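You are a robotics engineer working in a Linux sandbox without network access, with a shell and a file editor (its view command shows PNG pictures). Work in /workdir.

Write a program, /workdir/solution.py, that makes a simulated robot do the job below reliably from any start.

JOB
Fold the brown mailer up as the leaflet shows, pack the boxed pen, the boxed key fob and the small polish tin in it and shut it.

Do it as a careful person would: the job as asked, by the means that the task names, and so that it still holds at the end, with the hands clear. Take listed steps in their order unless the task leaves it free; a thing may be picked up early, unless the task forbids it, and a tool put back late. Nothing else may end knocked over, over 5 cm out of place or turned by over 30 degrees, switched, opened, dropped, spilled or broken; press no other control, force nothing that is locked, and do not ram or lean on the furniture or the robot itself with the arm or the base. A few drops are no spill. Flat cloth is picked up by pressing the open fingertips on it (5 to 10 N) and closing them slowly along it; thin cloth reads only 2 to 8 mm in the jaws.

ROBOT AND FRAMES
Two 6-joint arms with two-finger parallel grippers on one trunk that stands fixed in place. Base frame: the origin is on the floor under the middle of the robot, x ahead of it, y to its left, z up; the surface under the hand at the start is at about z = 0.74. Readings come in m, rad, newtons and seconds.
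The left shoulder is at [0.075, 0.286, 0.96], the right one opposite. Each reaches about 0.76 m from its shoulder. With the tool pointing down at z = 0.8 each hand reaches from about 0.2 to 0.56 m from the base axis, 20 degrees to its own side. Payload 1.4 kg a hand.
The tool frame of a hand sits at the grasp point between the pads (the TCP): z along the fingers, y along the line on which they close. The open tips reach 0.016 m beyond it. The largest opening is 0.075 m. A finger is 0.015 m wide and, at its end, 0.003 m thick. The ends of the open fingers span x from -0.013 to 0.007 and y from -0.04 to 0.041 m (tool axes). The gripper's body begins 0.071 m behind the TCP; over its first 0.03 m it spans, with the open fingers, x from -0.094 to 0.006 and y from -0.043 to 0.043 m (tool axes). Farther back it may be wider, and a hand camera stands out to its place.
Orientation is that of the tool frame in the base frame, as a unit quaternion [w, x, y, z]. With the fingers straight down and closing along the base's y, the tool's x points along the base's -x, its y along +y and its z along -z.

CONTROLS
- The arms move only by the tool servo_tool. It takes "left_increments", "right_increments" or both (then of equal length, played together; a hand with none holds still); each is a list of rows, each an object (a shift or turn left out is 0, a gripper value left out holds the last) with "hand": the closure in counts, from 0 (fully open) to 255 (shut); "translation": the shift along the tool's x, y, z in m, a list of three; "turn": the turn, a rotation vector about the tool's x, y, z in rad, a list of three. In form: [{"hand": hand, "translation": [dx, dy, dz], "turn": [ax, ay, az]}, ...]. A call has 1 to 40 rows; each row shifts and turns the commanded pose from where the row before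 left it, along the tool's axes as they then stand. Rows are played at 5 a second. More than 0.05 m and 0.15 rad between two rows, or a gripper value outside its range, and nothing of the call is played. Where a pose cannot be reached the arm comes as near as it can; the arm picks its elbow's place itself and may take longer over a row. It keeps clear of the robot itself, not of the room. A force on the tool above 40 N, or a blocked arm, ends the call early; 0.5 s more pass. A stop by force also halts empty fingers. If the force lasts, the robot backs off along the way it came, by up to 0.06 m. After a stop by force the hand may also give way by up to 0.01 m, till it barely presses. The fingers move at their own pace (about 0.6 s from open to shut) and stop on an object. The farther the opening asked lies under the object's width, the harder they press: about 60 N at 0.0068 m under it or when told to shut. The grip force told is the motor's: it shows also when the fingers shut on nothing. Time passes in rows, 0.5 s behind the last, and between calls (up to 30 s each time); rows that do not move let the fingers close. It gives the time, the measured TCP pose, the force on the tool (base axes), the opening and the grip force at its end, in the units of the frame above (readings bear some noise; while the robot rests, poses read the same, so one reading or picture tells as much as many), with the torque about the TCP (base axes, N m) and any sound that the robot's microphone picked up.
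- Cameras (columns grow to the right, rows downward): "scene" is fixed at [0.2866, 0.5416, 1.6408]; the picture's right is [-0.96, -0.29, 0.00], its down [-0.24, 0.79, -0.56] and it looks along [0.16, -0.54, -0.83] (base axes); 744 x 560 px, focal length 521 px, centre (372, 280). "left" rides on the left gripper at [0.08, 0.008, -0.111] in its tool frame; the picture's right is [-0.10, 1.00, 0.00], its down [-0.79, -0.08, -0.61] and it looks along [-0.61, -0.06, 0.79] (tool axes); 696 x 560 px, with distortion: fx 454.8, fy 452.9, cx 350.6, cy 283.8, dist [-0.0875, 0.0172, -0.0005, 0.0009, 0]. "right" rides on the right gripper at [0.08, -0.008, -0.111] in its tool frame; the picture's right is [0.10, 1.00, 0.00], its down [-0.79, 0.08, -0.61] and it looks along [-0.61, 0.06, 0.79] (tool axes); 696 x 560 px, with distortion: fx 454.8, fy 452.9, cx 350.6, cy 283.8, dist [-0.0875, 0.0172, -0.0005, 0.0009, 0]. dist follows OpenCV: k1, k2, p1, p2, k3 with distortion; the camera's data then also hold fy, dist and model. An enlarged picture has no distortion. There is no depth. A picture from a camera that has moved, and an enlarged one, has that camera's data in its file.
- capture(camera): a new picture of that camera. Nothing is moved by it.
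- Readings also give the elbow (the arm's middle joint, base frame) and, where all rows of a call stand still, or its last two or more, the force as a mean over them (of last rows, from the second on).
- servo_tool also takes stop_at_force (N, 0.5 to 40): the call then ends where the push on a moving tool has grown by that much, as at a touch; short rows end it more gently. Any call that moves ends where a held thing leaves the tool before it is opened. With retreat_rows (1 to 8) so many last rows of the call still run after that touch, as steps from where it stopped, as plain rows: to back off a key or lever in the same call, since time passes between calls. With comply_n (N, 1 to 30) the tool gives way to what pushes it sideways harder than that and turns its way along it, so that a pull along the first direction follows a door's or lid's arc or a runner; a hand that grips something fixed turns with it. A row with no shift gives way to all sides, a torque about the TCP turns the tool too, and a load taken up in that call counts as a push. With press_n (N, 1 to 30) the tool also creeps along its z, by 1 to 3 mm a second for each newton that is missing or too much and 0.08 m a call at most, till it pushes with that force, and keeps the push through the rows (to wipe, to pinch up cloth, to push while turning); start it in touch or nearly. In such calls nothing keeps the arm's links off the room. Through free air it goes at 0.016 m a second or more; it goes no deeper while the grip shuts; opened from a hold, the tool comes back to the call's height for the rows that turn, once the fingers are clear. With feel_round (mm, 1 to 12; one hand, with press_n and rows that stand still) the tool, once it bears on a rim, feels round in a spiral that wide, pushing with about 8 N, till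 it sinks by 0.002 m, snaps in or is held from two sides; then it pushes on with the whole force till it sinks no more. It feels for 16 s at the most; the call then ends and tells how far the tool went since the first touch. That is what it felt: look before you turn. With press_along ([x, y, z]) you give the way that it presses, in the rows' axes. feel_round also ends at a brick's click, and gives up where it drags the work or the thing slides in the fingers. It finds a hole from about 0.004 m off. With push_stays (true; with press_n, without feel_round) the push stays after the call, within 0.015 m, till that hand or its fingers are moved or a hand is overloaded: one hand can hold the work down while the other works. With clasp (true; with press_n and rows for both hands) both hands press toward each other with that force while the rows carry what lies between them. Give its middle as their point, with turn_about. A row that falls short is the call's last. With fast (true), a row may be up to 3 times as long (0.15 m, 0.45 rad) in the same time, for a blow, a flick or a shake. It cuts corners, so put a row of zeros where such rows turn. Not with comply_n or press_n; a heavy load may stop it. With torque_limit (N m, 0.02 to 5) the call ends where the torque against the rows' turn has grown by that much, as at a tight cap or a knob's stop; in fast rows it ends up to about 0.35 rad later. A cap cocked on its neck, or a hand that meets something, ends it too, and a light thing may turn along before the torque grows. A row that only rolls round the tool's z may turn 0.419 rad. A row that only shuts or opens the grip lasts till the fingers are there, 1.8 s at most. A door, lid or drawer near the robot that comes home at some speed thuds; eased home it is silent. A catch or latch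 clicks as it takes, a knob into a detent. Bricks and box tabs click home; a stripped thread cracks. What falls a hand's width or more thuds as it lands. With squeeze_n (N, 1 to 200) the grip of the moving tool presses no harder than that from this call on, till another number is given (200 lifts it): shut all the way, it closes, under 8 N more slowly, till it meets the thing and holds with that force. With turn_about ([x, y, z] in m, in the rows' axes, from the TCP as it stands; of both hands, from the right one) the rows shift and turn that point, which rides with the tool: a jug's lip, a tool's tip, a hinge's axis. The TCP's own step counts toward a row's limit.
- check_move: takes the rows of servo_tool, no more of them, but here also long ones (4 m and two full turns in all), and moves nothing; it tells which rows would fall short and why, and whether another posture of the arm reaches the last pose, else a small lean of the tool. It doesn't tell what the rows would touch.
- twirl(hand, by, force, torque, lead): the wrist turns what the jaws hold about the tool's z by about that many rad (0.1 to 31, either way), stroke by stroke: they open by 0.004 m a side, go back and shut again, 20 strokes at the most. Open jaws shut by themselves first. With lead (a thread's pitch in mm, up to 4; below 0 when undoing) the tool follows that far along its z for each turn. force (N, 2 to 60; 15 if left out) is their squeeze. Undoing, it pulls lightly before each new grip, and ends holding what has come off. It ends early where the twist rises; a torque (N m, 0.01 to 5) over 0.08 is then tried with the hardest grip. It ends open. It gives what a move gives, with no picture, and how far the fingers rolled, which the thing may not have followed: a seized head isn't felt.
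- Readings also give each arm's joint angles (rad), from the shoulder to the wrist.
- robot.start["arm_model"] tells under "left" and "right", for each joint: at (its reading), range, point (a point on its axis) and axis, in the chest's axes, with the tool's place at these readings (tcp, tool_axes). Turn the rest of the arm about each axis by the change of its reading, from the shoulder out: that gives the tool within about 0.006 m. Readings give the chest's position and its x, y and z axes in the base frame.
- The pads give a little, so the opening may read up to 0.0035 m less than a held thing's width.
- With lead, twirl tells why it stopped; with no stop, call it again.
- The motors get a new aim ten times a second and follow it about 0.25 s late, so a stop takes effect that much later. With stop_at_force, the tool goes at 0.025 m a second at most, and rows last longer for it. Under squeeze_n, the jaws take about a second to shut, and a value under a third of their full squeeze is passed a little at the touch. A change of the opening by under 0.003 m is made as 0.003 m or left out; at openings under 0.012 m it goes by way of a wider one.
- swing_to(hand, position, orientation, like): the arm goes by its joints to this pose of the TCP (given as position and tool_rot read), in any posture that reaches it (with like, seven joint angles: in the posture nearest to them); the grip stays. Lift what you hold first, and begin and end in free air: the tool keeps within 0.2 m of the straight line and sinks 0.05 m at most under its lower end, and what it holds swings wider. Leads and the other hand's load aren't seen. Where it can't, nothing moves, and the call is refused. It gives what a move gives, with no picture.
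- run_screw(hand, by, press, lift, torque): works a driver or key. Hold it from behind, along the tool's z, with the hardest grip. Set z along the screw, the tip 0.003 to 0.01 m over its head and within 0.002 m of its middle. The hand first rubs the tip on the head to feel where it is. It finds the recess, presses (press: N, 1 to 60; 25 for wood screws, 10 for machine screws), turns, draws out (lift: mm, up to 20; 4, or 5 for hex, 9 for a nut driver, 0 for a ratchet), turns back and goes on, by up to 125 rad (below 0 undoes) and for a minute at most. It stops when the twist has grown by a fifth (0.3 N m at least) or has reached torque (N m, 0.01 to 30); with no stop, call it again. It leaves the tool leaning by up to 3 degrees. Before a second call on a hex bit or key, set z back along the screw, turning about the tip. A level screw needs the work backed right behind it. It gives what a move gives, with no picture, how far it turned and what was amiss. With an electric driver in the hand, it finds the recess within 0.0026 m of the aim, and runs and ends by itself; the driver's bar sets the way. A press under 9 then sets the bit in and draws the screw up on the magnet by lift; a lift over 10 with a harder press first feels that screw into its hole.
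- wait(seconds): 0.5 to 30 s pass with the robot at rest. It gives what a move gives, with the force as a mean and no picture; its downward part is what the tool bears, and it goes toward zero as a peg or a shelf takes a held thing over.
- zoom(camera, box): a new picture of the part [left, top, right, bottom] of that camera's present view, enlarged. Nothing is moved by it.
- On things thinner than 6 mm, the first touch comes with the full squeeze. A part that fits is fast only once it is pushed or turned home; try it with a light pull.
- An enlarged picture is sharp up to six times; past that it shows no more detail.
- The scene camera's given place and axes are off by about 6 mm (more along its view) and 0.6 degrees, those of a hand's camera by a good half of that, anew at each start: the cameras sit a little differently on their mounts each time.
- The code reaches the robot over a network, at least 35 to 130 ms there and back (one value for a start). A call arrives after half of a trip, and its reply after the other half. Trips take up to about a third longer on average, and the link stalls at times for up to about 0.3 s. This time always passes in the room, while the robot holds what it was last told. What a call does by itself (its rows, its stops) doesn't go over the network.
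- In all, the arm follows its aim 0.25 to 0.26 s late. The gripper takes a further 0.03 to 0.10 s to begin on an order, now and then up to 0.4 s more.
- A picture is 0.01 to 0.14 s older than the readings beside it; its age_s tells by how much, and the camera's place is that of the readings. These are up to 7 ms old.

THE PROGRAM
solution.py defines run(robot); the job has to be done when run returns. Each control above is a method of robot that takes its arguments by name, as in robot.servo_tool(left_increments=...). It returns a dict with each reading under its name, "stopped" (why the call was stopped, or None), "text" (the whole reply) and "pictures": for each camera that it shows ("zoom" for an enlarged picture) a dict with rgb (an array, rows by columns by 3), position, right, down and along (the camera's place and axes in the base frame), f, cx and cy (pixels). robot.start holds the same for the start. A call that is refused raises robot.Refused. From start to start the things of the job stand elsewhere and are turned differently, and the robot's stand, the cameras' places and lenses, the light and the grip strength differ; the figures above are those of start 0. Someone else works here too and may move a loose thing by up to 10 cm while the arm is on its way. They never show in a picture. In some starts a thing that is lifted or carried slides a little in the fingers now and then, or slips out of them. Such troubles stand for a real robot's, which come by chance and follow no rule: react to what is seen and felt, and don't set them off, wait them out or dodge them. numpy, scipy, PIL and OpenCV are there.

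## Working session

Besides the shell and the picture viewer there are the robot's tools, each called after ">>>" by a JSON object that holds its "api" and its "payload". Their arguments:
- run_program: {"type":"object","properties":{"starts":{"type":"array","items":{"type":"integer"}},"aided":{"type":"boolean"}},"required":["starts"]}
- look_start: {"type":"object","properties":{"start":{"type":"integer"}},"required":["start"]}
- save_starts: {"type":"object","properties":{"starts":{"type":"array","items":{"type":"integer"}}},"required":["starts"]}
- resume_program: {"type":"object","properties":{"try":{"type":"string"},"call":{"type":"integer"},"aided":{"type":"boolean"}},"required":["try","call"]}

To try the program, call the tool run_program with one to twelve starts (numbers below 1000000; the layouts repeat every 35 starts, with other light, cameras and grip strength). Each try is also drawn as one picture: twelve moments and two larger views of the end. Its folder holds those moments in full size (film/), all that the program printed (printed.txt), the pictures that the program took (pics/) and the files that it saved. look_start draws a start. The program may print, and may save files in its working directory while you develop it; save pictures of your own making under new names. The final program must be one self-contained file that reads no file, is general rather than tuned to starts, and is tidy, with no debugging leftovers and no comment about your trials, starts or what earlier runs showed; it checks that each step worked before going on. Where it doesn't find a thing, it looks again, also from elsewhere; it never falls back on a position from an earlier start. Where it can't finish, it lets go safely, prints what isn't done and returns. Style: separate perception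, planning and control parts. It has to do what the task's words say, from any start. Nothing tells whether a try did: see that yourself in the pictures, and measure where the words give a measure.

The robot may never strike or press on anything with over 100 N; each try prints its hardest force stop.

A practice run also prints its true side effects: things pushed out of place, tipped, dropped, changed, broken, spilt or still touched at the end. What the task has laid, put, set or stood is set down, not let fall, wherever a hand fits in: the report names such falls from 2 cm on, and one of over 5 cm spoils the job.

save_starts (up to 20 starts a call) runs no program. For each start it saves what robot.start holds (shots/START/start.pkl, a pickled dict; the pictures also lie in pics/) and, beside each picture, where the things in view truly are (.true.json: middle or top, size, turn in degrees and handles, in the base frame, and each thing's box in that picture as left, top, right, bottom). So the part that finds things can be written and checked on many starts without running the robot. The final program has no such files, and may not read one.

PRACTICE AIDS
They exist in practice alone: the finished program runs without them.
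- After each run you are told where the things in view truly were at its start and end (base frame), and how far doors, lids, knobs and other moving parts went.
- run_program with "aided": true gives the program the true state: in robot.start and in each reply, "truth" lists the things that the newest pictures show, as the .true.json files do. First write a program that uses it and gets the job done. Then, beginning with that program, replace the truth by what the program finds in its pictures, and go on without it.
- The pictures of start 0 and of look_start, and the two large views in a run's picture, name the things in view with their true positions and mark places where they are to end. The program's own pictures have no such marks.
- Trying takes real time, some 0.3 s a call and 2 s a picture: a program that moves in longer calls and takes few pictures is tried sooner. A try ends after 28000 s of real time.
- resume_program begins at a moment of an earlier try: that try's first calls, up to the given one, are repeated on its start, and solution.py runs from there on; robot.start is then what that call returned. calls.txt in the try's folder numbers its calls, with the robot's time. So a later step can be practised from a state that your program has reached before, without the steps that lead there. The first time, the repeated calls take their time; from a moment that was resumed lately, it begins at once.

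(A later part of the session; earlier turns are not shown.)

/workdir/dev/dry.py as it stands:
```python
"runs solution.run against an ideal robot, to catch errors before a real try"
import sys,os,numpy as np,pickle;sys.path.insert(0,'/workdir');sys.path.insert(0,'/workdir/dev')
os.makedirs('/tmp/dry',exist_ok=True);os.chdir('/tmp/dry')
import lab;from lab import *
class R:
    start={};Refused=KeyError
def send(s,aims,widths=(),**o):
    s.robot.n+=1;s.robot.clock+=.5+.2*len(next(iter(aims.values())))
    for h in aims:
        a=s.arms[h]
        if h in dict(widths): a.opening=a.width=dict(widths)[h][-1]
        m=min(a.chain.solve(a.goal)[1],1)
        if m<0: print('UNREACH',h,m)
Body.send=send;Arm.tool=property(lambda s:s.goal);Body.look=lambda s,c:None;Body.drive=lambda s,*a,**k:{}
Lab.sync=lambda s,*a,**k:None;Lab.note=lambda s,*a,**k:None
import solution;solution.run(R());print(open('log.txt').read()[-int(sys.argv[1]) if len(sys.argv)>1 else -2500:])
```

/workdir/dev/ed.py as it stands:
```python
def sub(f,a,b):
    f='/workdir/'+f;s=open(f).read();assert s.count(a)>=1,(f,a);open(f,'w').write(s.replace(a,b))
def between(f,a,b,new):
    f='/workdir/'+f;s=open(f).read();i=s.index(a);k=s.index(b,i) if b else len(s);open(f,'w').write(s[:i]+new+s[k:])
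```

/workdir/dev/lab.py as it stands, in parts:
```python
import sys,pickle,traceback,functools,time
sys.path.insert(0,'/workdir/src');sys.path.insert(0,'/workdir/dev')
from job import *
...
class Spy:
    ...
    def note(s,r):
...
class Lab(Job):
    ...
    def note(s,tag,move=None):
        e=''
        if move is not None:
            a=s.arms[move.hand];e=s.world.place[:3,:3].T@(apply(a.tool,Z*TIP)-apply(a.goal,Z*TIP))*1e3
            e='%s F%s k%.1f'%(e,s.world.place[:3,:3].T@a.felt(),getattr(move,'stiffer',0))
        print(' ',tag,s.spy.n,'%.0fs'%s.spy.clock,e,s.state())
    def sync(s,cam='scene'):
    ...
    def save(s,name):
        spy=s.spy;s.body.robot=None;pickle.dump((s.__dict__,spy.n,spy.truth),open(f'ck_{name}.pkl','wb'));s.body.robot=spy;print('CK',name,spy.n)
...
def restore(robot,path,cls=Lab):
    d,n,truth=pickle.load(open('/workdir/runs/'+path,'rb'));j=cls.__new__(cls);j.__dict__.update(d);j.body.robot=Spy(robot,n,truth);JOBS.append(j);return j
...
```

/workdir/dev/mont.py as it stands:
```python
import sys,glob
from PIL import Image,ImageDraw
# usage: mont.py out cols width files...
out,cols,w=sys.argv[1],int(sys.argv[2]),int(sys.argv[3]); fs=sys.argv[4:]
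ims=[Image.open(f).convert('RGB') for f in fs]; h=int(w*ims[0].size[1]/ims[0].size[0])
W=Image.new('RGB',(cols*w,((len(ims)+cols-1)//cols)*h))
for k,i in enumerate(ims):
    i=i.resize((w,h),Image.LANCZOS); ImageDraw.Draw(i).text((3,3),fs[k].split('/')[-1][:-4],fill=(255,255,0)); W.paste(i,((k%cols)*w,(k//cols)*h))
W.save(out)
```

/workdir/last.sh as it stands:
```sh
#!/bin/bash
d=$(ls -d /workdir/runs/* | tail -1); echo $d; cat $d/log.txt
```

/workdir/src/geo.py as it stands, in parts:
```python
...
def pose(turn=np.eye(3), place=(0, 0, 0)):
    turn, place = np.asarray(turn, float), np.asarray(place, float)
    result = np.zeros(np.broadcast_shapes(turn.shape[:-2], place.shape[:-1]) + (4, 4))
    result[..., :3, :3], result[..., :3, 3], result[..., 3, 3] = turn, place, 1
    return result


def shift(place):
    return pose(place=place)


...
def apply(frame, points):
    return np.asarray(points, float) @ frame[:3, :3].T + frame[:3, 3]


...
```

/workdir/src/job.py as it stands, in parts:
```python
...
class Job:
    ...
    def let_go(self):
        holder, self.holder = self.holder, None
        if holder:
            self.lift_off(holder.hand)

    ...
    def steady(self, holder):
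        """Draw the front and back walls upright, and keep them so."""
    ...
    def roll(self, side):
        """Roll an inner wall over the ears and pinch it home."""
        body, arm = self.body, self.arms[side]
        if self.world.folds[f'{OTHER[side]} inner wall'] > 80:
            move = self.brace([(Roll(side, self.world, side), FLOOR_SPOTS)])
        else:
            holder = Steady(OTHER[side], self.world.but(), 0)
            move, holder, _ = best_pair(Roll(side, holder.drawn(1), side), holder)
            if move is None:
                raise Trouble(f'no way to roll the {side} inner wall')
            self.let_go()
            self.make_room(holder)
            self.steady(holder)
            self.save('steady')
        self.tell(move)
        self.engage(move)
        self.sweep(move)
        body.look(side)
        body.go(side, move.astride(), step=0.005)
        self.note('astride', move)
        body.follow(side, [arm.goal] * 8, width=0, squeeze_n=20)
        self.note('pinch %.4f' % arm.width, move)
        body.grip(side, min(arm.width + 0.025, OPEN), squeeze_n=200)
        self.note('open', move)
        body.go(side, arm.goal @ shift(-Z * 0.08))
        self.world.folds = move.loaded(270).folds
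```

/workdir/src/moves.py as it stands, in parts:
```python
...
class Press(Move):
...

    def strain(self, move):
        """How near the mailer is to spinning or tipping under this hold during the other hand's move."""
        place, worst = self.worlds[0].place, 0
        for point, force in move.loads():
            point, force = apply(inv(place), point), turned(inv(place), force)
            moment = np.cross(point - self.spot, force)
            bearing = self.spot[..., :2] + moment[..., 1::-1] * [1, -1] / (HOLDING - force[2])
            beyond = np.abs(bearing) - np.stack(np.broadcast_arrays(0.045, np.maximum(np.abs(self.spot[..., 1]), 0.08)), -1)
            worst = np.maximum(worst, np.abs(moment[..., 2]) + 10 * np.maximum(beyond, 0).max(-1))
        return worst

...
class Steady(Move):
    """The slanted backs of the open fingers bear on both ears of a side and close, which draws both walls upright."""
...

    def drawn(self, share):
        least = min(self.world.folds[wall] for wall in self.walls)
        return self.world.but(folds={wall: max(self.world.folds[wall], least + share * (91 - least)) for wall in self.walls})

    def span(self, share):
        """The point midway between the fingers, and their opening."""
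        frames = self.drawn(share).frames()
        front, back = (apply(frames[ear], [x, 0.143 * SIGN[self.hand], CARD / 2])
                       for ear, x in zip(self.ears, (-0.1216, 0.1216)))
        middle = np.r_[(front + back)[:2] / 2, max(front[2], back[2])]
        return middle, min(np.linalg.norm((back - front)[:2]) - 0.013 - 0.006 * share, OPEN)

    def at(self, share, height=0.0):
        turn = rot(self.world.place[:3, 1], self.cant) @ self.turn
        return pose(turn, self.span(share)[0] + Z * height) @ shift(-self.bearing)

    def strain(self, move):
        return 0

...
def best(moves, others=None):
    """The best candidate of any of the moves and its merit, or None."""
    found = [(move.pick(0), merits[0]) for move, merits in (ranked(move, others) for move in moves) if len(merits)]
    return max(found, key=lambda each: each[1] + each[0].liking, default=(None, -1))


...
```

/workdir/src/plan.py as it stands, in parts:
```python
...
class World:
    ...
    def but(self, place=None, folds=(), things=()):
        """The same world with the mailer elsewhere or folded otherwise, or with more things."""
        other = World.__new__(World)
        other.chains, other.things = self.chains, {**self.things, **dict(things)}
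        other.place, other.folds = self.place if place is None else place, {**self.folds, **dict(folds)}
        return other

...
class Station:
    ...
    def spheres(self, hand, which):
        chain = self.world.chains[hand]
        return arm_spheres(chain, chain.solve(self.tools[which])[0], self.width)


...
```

>>> {"api": "resume_program", "payload": {"try": "runs/052_start17", "call": 356, "aided": true}}

```text
start 17: the program ran to its end; ended at 641 s after 16 calls; force stops 0; side effects: mb box left front ear is still touched; picture: runs/057_start17/film.png
truly, at the start (base frame, m): brown mailer middle [0.341, 0.09, 0.741], turned -69.0 degrees; boxed pen middle [0.413, -0.265, 0.766], turned -139.0 degrees; brown mailer inside top [0.345, 0.092, 0.743], turned -69.0 degrees; boxed key fob middle [0.37, -0.329, 0.766], turned -139.0 degrees; small polish tin middle [0.29, -0.226, 0.766], turned -139.0 degrees; brown mailer front wall middle [0.251, 0.055, 0.741], turned to 0.0 degrees (shut 90.0, open 0.0); order board middle [0.365, -0.267, 0.749], turned -139.0 degrees; brown mailer right front ear middle [0.299, -0.064, 0.741], turned to -0.0 degrees (shut 90.0, open 0.0); brown mailer right outer wall middle [0.392, -0.039, 0.741], turned to 0.0 degrees (shut 90.0, open 0.0); brown mailer left front ear middle [0.206, 0.174, 0.741], turned to -0.0 degrees (shut 90.0, open 0.0); brown mailer right inner wall middle [0.42, -0.111, 0.741], turned to 0.0 degrees (shut 90.0, open 0.0); brown mailer right wall top middle [0.406, -0.076, 0.741], turned to 0.0 degrees (shut 90.0, open 0.0); brown mailer back wall middle [0.432, 0.125, 0.741], turned to -0.0 degrees (shut 90.0, open 0.0); brown mailer left outer wall middle [0.291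, 0.219, 0.741], turned to 0.0 degrees (shut 90.0, open 0.0); brown mailer right back ear middle [0.477, 0.006, 0.741], turned to 0.0 degrees (shut 90.0, open 0.0); brown mailer left wall top middle [0.276, 0.256, 0.741], turned to 0.0 degrees (shut 90.0, open 0.0)
truly, at the end (base frame, m): brown mailer middle [0.432, 0.152, 0.742], turned -84.0 degrees; boxed pen middle [0.413, -0.265, 0.766], turned -139.0 degrees; brown mailer inside top [0.436, 0.153, 0.743], turned -84.0 degrees; boxed key fob middle [0.37, -0.329, 0.766], turned -139.0 degrees; small polish tin middle [0.29, -0.226, 0.766], turned -139.0 degrees; brown mailer left front ear middle [0.388, 0.253, 0.775], turned to 79.4 degrees (shut 90.0, open 0.0); brown mailer left back ear middle [0.463, 0.26, 0.781], turned to 80.9 degrees (shut 90.0, open 0.0); brown mailer left outer wall middle [0.417, 0.29, 0.741], turned to 0.0 degrees (shut 90.0, open 0.0); brown mailer right inner wall middle [0.451, -0.02, 0.828], turned to 1.4 degrees (shut 90.0, open 0.0); brown mailer left lid wing middle [0.498, 0.278, 0.871], turned to 1.3 degrees (shut 90.0, open 0.0); brown mailer left wall top middle [0.413, 0.329, 0.742], turned to 0.0 degrees (shut 90.0, open 0.0); brown mailer front wall middle [0.373, 0.146, 0.777], turned to 92.2 degrees (shut 90.0, open 0.0); brown mailer right wall top middle [0.449, -0.003, 0.794], turned to 18.0 degrees (shut 90.0, open 0.0); brown mailer back wall middle [0.501, 0.159, 0.776], turned to 78.3 degrees (shut 90.0, open 0.0); brown mailer lid middle [0.511, 0.161, 0.871], turned to 8.3 degrees (shut 90.0, open 0.0); brown mailer left inner wall middle [0.409, 0.367, 0.742], turned to -0.0 degrees (shut 90.0, open 0.0)
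truly, parts that move: brown mailer front wall turns from 90 (shut) to 0 (open) degrees: 0 at the start, 0 to 92.2 on the way, 92.2 at the end; brown mailer right front ear turns from 90 (shut) to 0 (open) degrees: -0 at the start, -0 to 86.7 on the way, 86.7 at the end; brown mailer right outer wall turns from 90 (shut) to 0 (open) degrees: 0 at the start, 0 to 45.3 on the way, 45.1 at the end; brown mailer left front ear turns from 90 (shut) to 0 (open) degrees: -0 at the start, -0 to 89.1 on the way, 79.4 at the end; brown mailer right inner wall turns from 90 (shut) to 0 (open) degrees: 0 at the start, 0 to 1.4 on the way, 1.4 at the end; brown mailer right wall top turns from 90 (shut) to 0 (open) degrees: 0 at the start, 0 to 18.1 on the way, 18 at the end; brown mailer back wall turns from 90 (shut) to 0 (open) degrees: -0 at the start, -0 to 78.3 on the way, 78.3 at the end; brown mailer left outer wall turns from 90 (shut) to 0 (open) degrees: 0 at the start, 0 to 0 on the way, 0 at the end
```

```bash
cd /workdir; ./last.sh | cut -c1-150 | sed 's/(0.4[^)]*)//' | tail -42; d=$(ls -d runs/* | tail -1); ls $d/pics/*.png; python3 dev/mont.py /tmp/m.png 2 696 $(ls $d/pics/*.png | grep -v scene | tail -4)
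```

```text
/workdir/runs/057_start17
  above 362 633s [ 0.4  2.2 -1.6] F[ 0.4 -1.1 -0.2] k0.0  FW=77 BW=69 L=9 LFE=89 LBE=81 RFE=87 RBE~80 ROW=45 RWT=18
  on 365 636s [-1.4  2.6 -0.2] F[  2.5  -2.9 -14.9] k0.0  FW=77 BW=76 L=9 LFE=89 LBE=82 RFE=87 RBE~80 ROW~45 RWT=18
  drawn 369 640s [0.2 3.8 1.9] F[  0.2  -3.6 -14.2] k0.0  FW=92 BW=78 L=8 LFE=79 LBE=81 RFE~87 RBE~80 ROW~44 RWT=18
real 17
runs/057_start17/pics/407_scene.png
runs/057_start17/pics/417_left.png
runs/057_start17/pics/418_scene.png
runs/057_start17/pics/419_zoom.png
runs/057_start17/pics/421_left.png
runs/057_start17/pics/422_scene.png
runs/057_start17/pics/423_zoom.png
```

View /tmp/m.png

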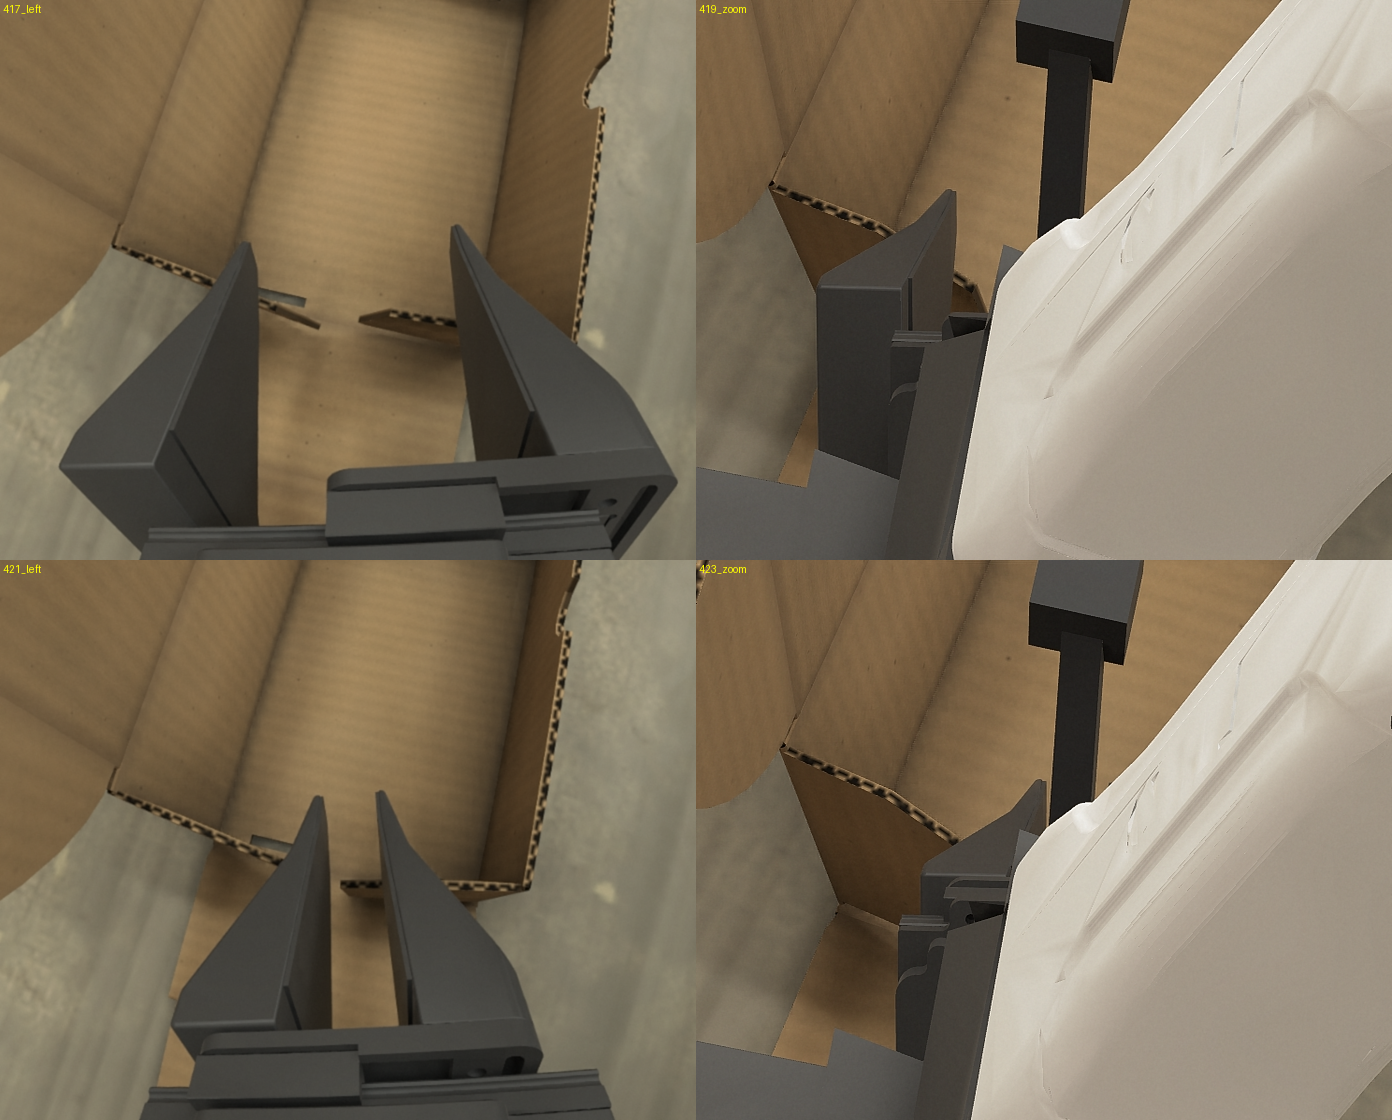

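```bash
cd /workdir; cat > /tmp/e.py <<'EOF'
import sys;sys.path.insert(0,'/workdir/dev')
from ed import *
between('src/moves.py','    def drawn(self, share):','    def strain(self, move):\n        return 0','''    def drawn(self, share):
        folds = self.world.folds
        least = min(folds[wall] for wall in self.walls)
        return self.world.but(folds={**{wall: max(folds[wall], least + share * (91 - least)) for wall in self.walls},
                                     **{ear: folds[ear] + share * (92 - folds[ear]) for ear in self.ears}})

    def span(self, share):
        """The point midway between the fingers, and their opening."""
        frames = self.drawn(share).frames()
        front, back = (apply(frames[ear], [x, 0.141 * SIGN[self.hand], CARD / 2])
                       for ear, x in zip(self.ears, (-0.1226, 0.1226)))
        middle = np.r_[(front + back)[:2] / 2, max(front[2], back[2])] + self.bias * self.world.place[:3, 0]
        return middle, min(np.linalg.norm((back - front)[:2]) - 0.011 - 0.002 * share, OPEN)

    def at(self, share, height=0.0):
        return pose(self.turn, self.span(share)[0] + Z * height) @ shift(-self.bearing)

''')
sub('src/moves.py','cant','bias')
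EOF
python3 /tmp/e.py
cat > solution.py <<'EOF'
import sys; sys.path.insert(0,'/workdir/dev')
from lab import *
@quiet
def run(robot):
    j=restore(robot,'052_start17/ck_side.pkl');w=j.world;b=j.body
    j.let_go();note=j.note;j.note=lambda t,m=None:note(t,m) if t in('drawn',) else None
    for du in (6,10,3,0,14,6):
        h,q=best([Steady('left',w.but(),du*1e-3)],j.arms['right'].spheres());print(du,'from %.0f %.0f'%(w.folds['front wall'],w.folds['back wall']),(w.place[:3,:3].T@h.turn)[:,2]*10,'w %.0f %.0f'%(h.span(0)[1]*1e3,h.span(1)[1]*1e3))
        j.steady(h);j.let_go();j.sync('scene')
EOF
python3 dev/dry.py | cut -c1-150; grep -n "bias" src/moves.py
```

```text
6 from 77 69 [ 2.4 -6.6 -7.1] w 69 25
10 from 91 91 [ 2.6 -7.2 -6.4] w 27 25
3 from 91 91 [ 2.6 -7.2 -6.4] w 27 25
0 from 91 91 [ 2.4 -6.6 -7.1] w 27 25
14 from 91 91 [ 2.6 -7.2 -6.4] w 27 25
6 from 91 91 [ 2.6 -7.2 -6.4] w 27 25
real 1

90:    def __init__(self, hand, world, bias):
91:        self.hand, self.world, self.bias, self.ears = hand, world, bias, [f'{hand} front ear', f'{hand} back ear']
108:        middle = np.r_[(front + back)[:2] / 2, max(front[2], back[2])] + self.bias * self.world.place[:3, 0]
```

>>> {"api": "resume_program", "payload": {"try": "runs/052_start17", "call": 356, "aided": true}}

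```text
start 17: the program ran to its end; ended at 717 s after 67 calls; force stops 0; side effects: none; picture: runs/058_start17/film.png
truly, at the start (base frame, m): brown mailer middle [0.341, 0.09, 0.741], turned -69.0 degrees; boxed pen middle [0.413, -0.265, 0.766], turned -139.0 degrees; brown mailer inside top [0.345, 0.092, 0.743], turned -69.0 degrees; boxed key fob middle [0.37, -0.329, 0.766], turned -139.0 degrees; small polish tin middle [0.29, -0.226, 0.766], turned -139.0 degrees; brown mailer front wall middle [0.251, 0.055, 0.741], turned to 0.0 degrees (shut 90.0, open 0.0); order board middle [0.365, -0.267, 0.749], turned -139.0 degrees; brown mailer right front ear middle [0.299, -0.064, 0.741], turned to -0.0 degrees (shut 90.0, open 0.0); brown mailer right outer wall middle [0.392, -0.039, 0.741], turned to 0.0 degrees (shut 90.0, open 0.0); brown mailer left front ear middle [0.206, 0.174, 0.741], turned to -0.0 degrees (shut 90.0, open 0.0); brown mailer right inner wall middle [0.42, -0.111, 0.741], turned to 0.0 degrees (shut 90.0, open 0.0); brown mailer right wall top middle [0.406, -0.076, 0.741], turned to 0.0 degrees (shut 90.0, open 0.0); brown mailer back wall middle [0.432, 0.125, 0.741], turned to -0.0 degrees (shut 90.0, open 0.0); brown mailer left outer wall middle [0.291, 0.219, 0.741], turned to 0.0 degrees (shut 90.0, open 0.0); brown mailer right back ear middle [0.477, 0.006, 0.741], turned to 0.0 degrees (shut 90.0, open 0.0); brown mailer left wall top middle [0.276, 0.256, 0.741], turned to 0.0 degrees (shut 90.0, open 0.0)
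truly, at the end (base frame, m): brown mailer middle [0.438, 0.15, 0.741], turned -84.0 degrees; boxed pen middle [0.413, -0.265, 0.766], turned -139.0 degrees; brown mailer inside top [0.442, 0.151, 0.743], turned -84.0 degrees; boxed key fob middle [0.37, -0.329, 0.766], turned -139.0 degrees; small polish tin middle [0.29, -0.226, 0.766], turned -139.0 degrees; brown mailer left lid wing middle [0.504, 0.276, 0.871], turned to 1.2 degrees (shut 90.0, open 0.0); brown mailer left front ear middle [0.389, 0.252, 0.778], turned to 77.2 degrees (shut 90.0, open 0.0); brown mailer left back ear middle [0.469, 0.258, 0.78], turned to 81.0 degrees (shut 90.0, open 0.0); brown mailer right inner wall middle [0.456, -0.03, 0.821], turned to 1.3 degrees (shut 90.0, open 0.0); brown mailer left outer wall middle [0.424, 0.288, 0.742], turned to 0.0 degrees (shut 90.0, open 0.0); brown mailer left wall top middle [0.42, 0.327, 0.742], turned to 0.0 degrees (shut 90.0, open 0.0); brown mailer right wall top middle [0.454, -0.01, 0.789], turned to 17.8 degrees (shut 90.0, open 0.0); brown mailer lid middle [0.516, 0.158, 0.871], turned to 8.3 degrees (shut 90.0, open 0.0); brown mailer left inner wall middle [0.416, 0.365, 0.742], turned to -0.0 degrees (shut 90.0, open 0.0); brown mailer right front ear middle [0.41, 0.045, 0.778], turned to 86.6 degrees (shut 90.0, open 0.0); brown mailer right lid wing middle [0.528, 0.04, 0.871], turned to -0.1 degrees (shut 90.0, open 0.0)
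truly, parts that move: brown mailer front wall turns from 90 (shut) to 0 (open) degrees: 0 at the start, 0 to 92.2 on the way, 84 at the end; brown mailer right front ear turns from 90 (shut) to 0 (open) degrees: -0 at the start, -0 to 86.8 on the way, 86.6 at the end; brown mailer right outer wall turns from 90 (shut) to 0 (open) degrees: 0 at the start, 0 to 45.3 on the way, 42.1 at the end; brown mailer left front ear turns from 90 (shut) to 0 (open) degrees: -0 at the start, -0 to 88.8 on the way, 77.2 at the end; brown mailer right inner wall turns from 90 (shut) to 0 (open) degrees: 0 at the start, 0 to 1.4 on the way, 1.3 at the end; brown mailer right wall top turns from 90 (shut) to 0 (open) degrees: 0 at the start, 0 to 18.1 on the way, 17.8 at the end; brown mailer back wall turns from 90 (shut) to 0 (open) degrees: -0 at the start, -0 to 92.2 on the way, 92.2 at the end; brown mailer left outer wall turns from 90 (shut) to 0 (open) degrees: 0 at the start, 0 to 0.3 on the way, 0 at the end
```

```bash
cd /workdir; ./last.sh | cut -c1-150 | tail -42
```

```text
/workdir/runs/058_start17
6 from 77 69 [ 2.4 -6.6 -7.1] w 69 25
  drawn 366 642s [-1.5  8.6  0.9] F[  3.   -6.  -18.3] k0.0 (0.429 0.151 0.741 y6 t0) FW=87 BW=92 L=8 LFE=81 LBE=88 RFE=87 RBE~80 ROW~43 RWT=18
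10 from 85 78 [ 2.6 -7.2 -6.4] w 49 25
  drawn 377 656s [-0.4  6.3  2.9] F[  2.1  -5.3 -17.8] k0.0 (0.429 0.151 0.741 y6 t0) FW=84 BW=92 L=8 LFE=86 LBE=87 RFE~87 RBE~80 ROW~42 RWT=18
3 from 85 78 [ 2.  -7.4 -6.4] w 49 25
  drawn 388 671s [ 1.9  7.3 -0.2] F[  1.5  -4.4 -15.4] k0.0 (0.429 0.151 0.741 y6 t0) FW=92 BW=86 L=8 LFE=80 LBE=82 RFE~87 RBE~80 ROW~40 RWT=18
0 from 85 78 [ 2.  -7.4 -6.4] w 49 25
  drawn 399 685s [ 5.8 10.3 -0.4] F[  1.4  -5.5 -16.9] k0.0 (0.429 0.151 0.741 y6 t0) FW=92 BW=88 L=8 LFE=78 LBE=82 RFE~87 RBE~80 ROW~40 RWT=18
14 from 85 79 [ 2.6 -7.2 -6.4] w 49 25
  drawn 410 700s [3.8 8.7 3.9] F[  3.6  -9.7 -20.3] k0.0 (0.435 0.151 0.741 y6 t0) FW=84 BW=92 L=8 LFE=81 LBE=83 RFE~87 RBE~80 ROW~39 RWT=18
6 from 84 78 [ 2.4 -6.6 -7.1] w 50 25
  drawn 420 714s [ 2.5 10.8  2.1] F[  3.3  -7.  -19.3] k0.0 (0.437 0.150 0.741 y6 t0) FW=84 BW=92 L=8 LFE=77 LBE=84 RFE~87 RBE~80 ROW~39 RWT=18
real 86
```

```bash
cd /workdir; sed -i 's/self.world.but(), 0)/self.world.but(), 0.005)/' src/job.py
cat > solution.py <<'EOF'
import sys; sys.path.insert(0,'/workdir/dev')
from lab import *
@quiet
def run(robot):
    j=restore(robot,'052_start17/ck_side.pkl');w=j.world;b=j.body
    j.roll('right');j.sync('right');j.note('rolled');j.save('roll')
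    j.let_go();j.sync('left');j.note('free');j.save('free')
EOF
python3 dev/dry.py | cut -c1-150
```

```text
CK steady 364
Roll right right outer wall 228 z [ 5.7  0.  -8.2] x [-8.2  0.  -5.7] spot [ -10. -231.   -0.] f0.00 
CK roll 379
CK free 381
real 1
```

>>> {"api": "resume_program", "payload": {"try": "runs/052_start17", "call": 356, "aided": true}}

```text
start 17: the program ran to its end; ended at 678 s after 36 calls; force stops 0; side effects: mb box right inner is still touched; picture: runs/059_start17/film.png
truly, at the start (base frame, m): brown mailer middle [0.341, 0.09, 0.741], turned -69.0 degrees; boxed pen middle [0.413, -0.265, 0.766], turned -139.0 degrees; brown mailer inside top [0.345, 0.092, 0.743], turned -69.0 degrees; boxed key fob middle [0.37, -0.329, 0.766], turned -139.0 degrees; small polish tin middle [0.29, -0.226, 0.766], turned -139.0 degrees; brown mailer front wall middle [0.251, 0.055, 0.741], turned to 0.0 degrees (shut 90.0, open 0.0); order board middle [0.365, -0.267, 0.749], turned -139.0 degrees; brown mailer right front ear middle [0.299, -0.064, 0.741], turned to -0.0 degrees (shut 90.0, open 0.0); brown mailer right outer wall middle [0.392, -0.039, 0.741], turned to 0.0 degrees (shut 90.0, open 0.0); brown mailer left front ear middle [0.206, 0.174, 0.741], turned to -0.0 degrees (shut 90.0, open 0.0); brown mailer right inner wall middle [0.42, -0.111, 0.741], turned to 0.0 degrees (shut 90.0, open 0.0); brown mailer right wall top middle [0.406, -0.076, 0.741], turned to 0.0 degrees (shut 90.0, open 0.0); brown mailer back wall middle [0.432, 0.125, 0.741], turned to -0.0 degrees (shut 90.0, open 0.0); brown mailer left outer wall middle [0.291, 0.219, 0.741], turned to 0.0 degrees (shut 90.0, open 0.0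); brown mailer right back ear middle [0.477, 0.006, 0.741], turned to 0.0 degrees (shut 90.0, open 0.0); brown mailer left wall top middle [0.276, 0.256, 0.741], turned to 0.0 degrees (shut 90.0, open 0.0)
truly, at the end (base frame, m): brown mailer middle [0.426, 0.149, 0.741], turned -85.0 degrees; boxed pen middle [0.413, -0.265, 0.766], turned -139.0 degrees; brown mailer inside top [0.43, 0.149, 0.743], turned -85.0 degrees; small polish tin middle [0.29, -0.226, 0.766], turned -139.0 degrees; brown mailer right inner wall middle [0.436, 0.043, 0.817], turned to 68.4 degrees (shut 90.0, open 0.0); brown mailer right front ear middle [0.398, 0.044, 0.778], turned to 86.8 degrees (shut 90.0, open 0.0); brown mailer right wall top middle [0.439, 0.009, 0.805], turned to 39.4 degrees (shut 90.0, open 0.0); brown mailer left lid wing middle [0.495, 0.274, 0.871], turned to 1.3 degrees (shut 90.0, open 0.0); brown mailer left front ear middle [0.379, 0.246, 0.778], turned to 86.2 degrees (shut 90.0, open 0.0); brown mailer left back ear middle [0.458, 0.256, 0.781], turned to 80.9 degrees (shut 90.0, open 0.0); brown mailer right outer wall middle [0.437, 0.027, 0.772], turned to 58.1 degrees (shut 90.0, open 0.0); brown mailer left outer wall middle [0.413, 0.287, 0.742], turned to 0.5 degrees (shut 90.0, open 0.0); brown mailer right back ear middle [0.477, 0.048, 0.78], turned to 80.4 degrees (shut 90.0, open 0.0); brown mailer front wall middle [0.361, 0.143, 0.777], turned to 84.0 degrees (shut 90.0, open 0.0); brown mailer left wall top middle [0.41, 0.326, 0.742], turned to 0.0 degrees (shut 90.0, open 0.0); brown mailer right lid wing middle [0.517, 0.038, 0.871], turned to -0.1 degrees (shut 90.0, open 0.0)
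truly, parts that move: brown mailer front wall turns from 90 (shut) to 0 (open) degrees: 0 at the start, 0 to 92.2 on the way, 84 at the end; brown mailer right front ear turns from 90 (shut) to 0 (open) degrees: -0 at the start, -0 to 89.9 on the way, 86.8 at the end; brown mailer right outer wall turns from 90 (shut) to 0 (open) degrees: 0 at the start, 0 to 90.3 on the way, 58.1 at the end; brown mailer left front ear turns from 90 (shut) to 0 (open) degrees: -0 at the start, -0 to 88.8 on the way, 86.2 at the end; brown mailer right inner wall turns from 90 (shut) to 0 (open) degrees: 0 at the start, 0 to 116.7 on the way, 68.4 at the end; brown mailer right wall top turns from 90 (shut) to 0 (open) degrees: 0 at the start, 0 to 70.4 on the way, 39.4 at the end; brown mailer back wall turns from 90 (shut) to 0 (open) degrees: -0 at the start, -0 to 83.1 on the way, 82.4 at the end; brown mailer left outer wall turns from 90 (shut) to 0 (open) degrees: 0 at the start, 0 to 0.7 on the way, 0.5 at the end
```

```bash
cd /workdir; ./last.sh | cut -c1-190 | sed 's/(0.4[^)]*)//; s/L[=~]. LFE[=~].. LBE[=~]..//' | tail -42
```

```text
/workdir/runs/059_start17
  above 362 634s [-0.2  0.9 -1.2] F[ 0.9 -1.7 -0.7] k0.0  FW=77 BW=69  RFE=87 RBE~80 ROW=45 RWT=18
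  on 365 637s [-4.9 -0.7  0.8] F[  2.7  -4.5 -16.6] k0.0  FW=77 BW=73  RFE=87 RBE~80 ROW=45 RWT=18
  drawn 366 641s [-2.5  7.2  0.9] F[  2.1  -5.1 -16.3] k0.0  FW=92 BW=83  RFE=88 RBE~80 ROW~43 RWT=18
CK steady 366
Roll right right outer wall 228 z [ 5.7  0.  -8.2] x [-8.2  0.  -5.7] spot [ -10. -231.   -0.] f0.00 
  in 372 649s [ 1.4 -2.1  4.3] F[ 0.4  0.4 -1.1] k1.0  FW=92 BW=83  RFE~88 RBE~80 ROW=41 RWT=30 RIW=7
  stage 373 651s [1.  2.1 5.7] F[ 0.1  0.2 -1.1] k1.0  FW=92 BW=83  RFE=89 RBE~80 ROW=68 RWT=25 RIW=4
  stage 374 652s [1.4 1.9 4.2] F[-0.2  0.2 -1.1] k0.5  FW=92 BW=83  RFE=89 RBE=89 ROW=86 RWT=26 RIW=4
  stage 375 654s [1.6 1.6 3.8] F[ 0.8  1.2 -2.1] k0.5  FW=92 BW=83  RFE=90 RBE=90 ROW=90 RWT=36 RIW=9
  stage 376 656s [1.8 1.7 3.5] F[ 0.5  0.7 -2.1] k0.6  FW=92 BW=83  RFE=90 RBE=90 ROW=90 RWT=56 RIW=12
  stage 377 657s [2.2 2.2 5.5] F[ 0.5  0.1 -2.8] k0.8  FW=92 BW=83  RFE=90 RBE=90 ROW=90 RWT=67 RIW=22
  stage 378 659s [ 3.   6.6 21.7] F[  6.3   1.9 -15.5] k1.1  FW=92 BW=83  RFE=90 RBE=90 ROW=90 RWT=67 RIW=25
  stage 379 660s [ 4.9 17.5 37.1] F[  8.8  -0.9 -18.1] k1.9  FW=92 BW=83  RFE=90 RBE=90 ROW=90 RWT=66 RIW=27
  settled 381 662s [ -6.8 -21.8 -21.7] F[-4.2 -1.   7.7] k2.2  FW=91 BW=83  RFE=90 RBE=90 ROW=90 RWT=70 RIW=107
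  astride 383 664s [-2.6 -0.6 -4. ] F[ 0.8  0.3 -2. ] k2.2  FW=91 BW=83  RFE=90 RBE=89 ROW=88 RWT=61 RIW=89
  pinch 0.0086 384 670s [ 0.5 -1.8 -1.5] F[ 2.6  1.7 -4.3] k2.2  FW=91 BW=83  RFE=90 RBE=90 ROW=90 RWT=63 RIW=117
  open 385 672s [ 0.7 -1.9 -1.3] F[ 1.8  1.9 -3.2] k2.2  FW=91 BW=83  RFE=90 RBE=89 ROW=89 RWT=60 RIW=107
  rolled 388 674s   FW=91 BW=83  RFE=88 RBE=83 ROW=58 RWT=39 RIW=68
CK roll 388
  free 392 678s   FW=84 BW~79  RFE=87 RBE=80 ROW=58 RWT=39 RIW=68
CK free 392
real 69
```

```bash
cd /workdir; sed -i 's/self.world.but(), 0.005)/self.world.but(), 0.009)/' src/job.py; python3 dev/dry.py | cut -c1-150
```

```text
CK steady 364
Roll right right outer wall 228 z [ 6.4 -0.  -7.7] x [-7.7 -0.  -6.4] spot [   0. -231.    0.] f0.00 
CK roll 379
CK free 381
real 1
```

>>> {"api": "resume_program", "payload": {"try": "runs/052_start17", "call": 356, "aided": true}}

```text
start 17: the program ran to its end; ended at 678 s after 36 calls; force stops 0; side effects: mb box right inner is still touched; picture: runs/060_start17/film.png
truly, at the start (base frame, m): brown mailer middle [0.341, 0.09, 0.741], turned -69.0 degrees; boxed pen middle [0.413, -0.265, 0.766], turned -139.0 degrees; brown mailer inside top [0.345, 0.092, 0.743], turned -69.0 degrees; boxed key fob middle [0.37, -0.329, 0.766], turned -139.0 degrees; small polish tin middle [0.29, -0.226, 0.766], turned -139.0 degrees; brown mailer front wall middle [0.251, 0.055, 0.741], turned to 0.0 degrees (shut 90.0, open 0.0); order board middle [0.365, -0.267, 0.749], turned -139.0 degrees; brown mailer right front ear middle [0.299, -0.064, 0.741], turned to -0.0 degrees (shut 90.0, open 0.0); brown mailer right outer wall middle [0.392, -0.039, 0.741], turned to 0.0 degrees (shut 90.0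, open 0.0); brown mailer left front ear middle [0.206, 0.174, 0.741], turned to -0.0 degrees (shut 90.0, open 0.0); brown mailer right inner wall middle [0.42, -0.111, 0.741], turned to 0.0 degrees (shut 90.0, open 0.0); brown mailer right wall top middle [0.406, -0.076, 0.741], turned to 0.0 degrees (shut 90.0, open 0.0); brown mailer back wall middle [0.432, 0.125, 0.741], turned to -0.0 degrees (shut 90.0, open 0.0); brown mailer left outer wall middle [0.291, 0.219, 0.741], turned to 0.0 degrees (shut 90.0, open 0.0); brown mailer right back ear middle [0.477, 0.006, 0.741], turned to 0.0 degrees (shut 90.0, open 0.0); brown mailer left wall top middle [0.276, 0.256, 0.741], turned to 0.0 degrees (shut 90.0, open 0.0)
truly, at the end (base frame, m): brown mailer middle [0.412, 0.22, 0.741], turned -87.0 degrees; boxed pen middle [0.413, -0.265, 0.766], turned -139.0 degrees; brown mailer inside top [0.416, 0.22, 0.743], turned -87.0 degrees; boxed key fob middle [0.37, -0.329, 0.766], turned -139.0 degrees; small polish tin middle [0.29, -0.226, 0.766], turned -139.0 degrees; brown mailer right inner wall middle [0.422, 0.06, 0.807], turned to 1.5 degrees (shut 90.0, open 0.0); brown mailer right wall top middle [0.422, 0.051, 0.77], turned to 80.6 degrees (shut 90.0, open 0.0); brown mailer lid middle [0.491, 0.225, 0.871], turned to 8.8 degrees (shut 90.0, open 0.0); brown mailer right front ear middle [0.378, 0.116, 0.78], turned to 86.7 degrees (shut 90.0, open 0.0); brown mailer left back ear middle [0.448, 0.322, 0.781], turned to 90.2 degrees (shut 90.0, open 0.0); brown mailer left front ear middle [0.367, 0.318, 0.78], turned to 88.9 degrees (shut 90.0, open 0.0); brown mailer left lid wing middle [0.483, 0.343, 0.871], turned to 1.5 degrees (shut 90.0,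 open 0.0); brown mailer right outer wall middle [0.42, 0.084, 0.754], turned to 20.8 degrees (shut 90.0, open 0.0); brown mailer back wall middle [0.481, 0.224, 0.776], turned to 78.5 degrees (shut 90.0, open 0.0); brown mailer front wall middle [0.345, 0.216, 0.776], turned to 80.3 degrees (shut 90.0, open 0.0); brown mailer right back ear middle [0.46, 0.118, 0.78], turned to 79.7 degrees (shut 90.0, open 0.0)
truly, parts that move: brown mailer front wall turns from 90 (shut) to 0 (open) degrees: 0 at the start, 0 to 87.4 on the way, 80.3 at the end; brown mailer right front ear turns from 90 (shut) to 0 (open) degrees: -0 at the start, -0 to 88.4 on the way, 86.7 at the end; brown mailer right outer wall turns from 90 (shut) to 0 (open) degrees: 0 at the start, 0 to 52.1 on the way, 20.8 at the end; brown mailer left front ear turns from 90 (shut) to 0 (open) degrees: -0 at the start, -0 to 125.5 on the way, 88.9 at the end; brown mailer right inner wall turns from 90 (shut) to 0 (open) degrees: 0 at the start, 0 to 11.2 on the way, 1.5 at the end; brown mailer right wall top turns from 90 (shut) to 0 (open) degrees: 0 at the start, 0 to 141.8 on the way, 80.6 at the end; brown mailer back wall turns from 90 (shut) to 0 (open) degrees: -0 at the start, -0 to 92.2 on the way, 78.5 at the end; brown mailer left outer wall turns from 90 (shut) to 0 (open) degrees: 0 at the start, 0 to 0.2 on the way, 0 at the end
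```

```bash
cd /workdir; ./last.sh | cut -c1-190 | sed 's/(0.4[^)]*)//; s/LFE[=~].. LBE[=~]..//' | tail -42
```

```text
/workdir/runs/060_start17
  above 362 634s [-0.2  2.6 -0.6] F[ 0.6 -2.3 -1.7] k0.0  FW=77 BW=69 L=9  RFE=87 RBE~80 ROW=45 RWT=18
  on 365 638s [-0.4  2.6  1.4] F[  0.5  -3.1 -17.3] k0.0  FW=77 BW=69 L=9  RFE=87 RBE~80 ROW=45 RWT=18
  drawn 366 642s [-2.2  9.2  0.7] F[  2.4  -5.7 -17.7] k0.0  FW=84 BW=92 L=8  RFE=87 RBE~80 ROW~42 RWT=18
CK steady 366
Roll right right outer wall 228 z [ 6.4 -0.  -7.7] x [-7.7 -0.  -6.4] spot [   0. -231.    0.] f0.00 
  in 372 650s [ 3.3 -3.4  4.9] F[ 0.5  0.8 -1.2] k1.0  FW=84 BW=92 L=8  RFE~87 RBE~80 ROW=38 RWT=31 RIW=7
  stage 373 651s [  0.9 -31.    1.5] F[-0.1  5.  -1.2] k1.0  FW=84 BW=92 L=8  RFE~87 RBE~80 ROW=52 RWT=26 RIW=5
  stage 374 653s [ -1.7 -70.5   4.6] F[ 1.  12.2 -2.7] k2.2  FW=84 BW=92 L=8  RFE~87 RBE~80 ROW=52 RWT=26 RIW=6
  stage 375 654s [-12.5 -19.8   1.5] F[ 3.7  5.3 -7.2] k2.2  FW=87 BW=92 L=8 LFE=125 LBE=151 RFE=86 RBE=88 ROW=43 RWT=37 RIW=10
  stage 376 656s [-11.6 -21.5 -16.6] F[ 0.5  3.1 -0.9] k2.2  FW=87 BW=92 L=8 LFE=125 LBE=151 RFE=86 RBE=88 ROW=24 RWT=82 RIW=11
  stage 377 658s [ -9.7 -12.3 -10. ] F[ 1.6  1.4 -4.7] k1.7  FW=87 BW=92 L=8 LFE=125 LBE=151 RFE=86 RBE=88 ROW=22 RWT=110 RIW=11
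  stage 378 659s [ -8.3 -12.1  -7.8] F[ 2.3  1.5 -6.1] k1.2  FW=87 BW=92 L=8 LFE=125 LBE=151 RFE=87 RBE=88 ROW=11 RWT=130 RIW=8
  stage 379 661s [ -5.  -12.3  -3.2] F[ 1.8  0.7 -2.7] k0.7  FW=87 BW=92 L=8 LFE=125 LBE=151 RFE=87 RBE=88 RWT=131 RIW=8
  settled 381 662s [-1.  -4.8 -2.9] F[ 3.   1.4 -4.8] k0.5  FW=87 BW=92 L=8 LFE=125 LBE=151 RFE=87 RBE=88 ROW=2 RWT=138 RIW=7
  astride 383 664s [ 3.  -0.7  7.8] F[ 0.1 -0.3  1.1] k0.5  FW=87 BW=92 L=8 LFE=125 LBE=151 LLWg=2 RFE=88 RBE=88 RLWg=-3 ROW=6 RWT=142 RIW=7
  pinch 0.0000 384 670s [2.8 2.1 6.2] F[ 1.1  0.8 -2.5] k0.5  FW=87 BW=92 L=8 LFE=125 LBE=151 LLWg=2 RFE=87 RBE=88 RLWg=-2 ROW=9 RWT=102 RIW=2
  open 385 672s [ 2.5 -2.9  6.4] F[ 1.7  2.6 -2.3] k0.5  FW=87 BW=92 L=8 LFE=125 LBE=151 LLWg=2 RFE=87 RBE=88 RLWg=-2 ROW=11 RWT=123 RIW=4
  rolled 388 675s   FW=87 BW=92 L=8 LFE=125 LBE~151 LLWg=2 RFE=87 RBE=88 ROW=21 RWT=80
CK roll 388
  free 392 678s   FW=80 BW=78 L=9  RFE=87 RBE=80 ROW=21 RWT=81
CK free 392
real 67
```

```bash
cd /workdir; wc -l src/*.py dev/*.py; cat solution.py; ls runs | tail -5
```

```text
   67 src/box.py
  191 src/ctl.py
  223 src/geo.py
  260 src/job.py
  521 src/moves.py
  178 src/plan.py
    3 src/see.py
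   16 dev/dry.py
    4 dev/ed.py
   25 dev/feas.py
   66 dev/kin.py
   97 dev/lab.py
   17 dev/layouts.py
   61 dev/model.py
    9 dev/mont.py
   10 dev/top.py
  121 dev/vis.py
 1869 total
import sys; sys.path.insert(0,'/workdir/dev')
from lab import *
@quiet
def run(robot):
    j=restore(robot,'052_start17/ck_side.pkl');w=j.world;b=j.body
    j.roll('right');j.sync('right');j.note('rolled');j.save('roll')
    j.let_go();j.sync('left');j.note('free');j.save('free')
056_start17
057_start17
058_start17
059_start17
060_start17
```

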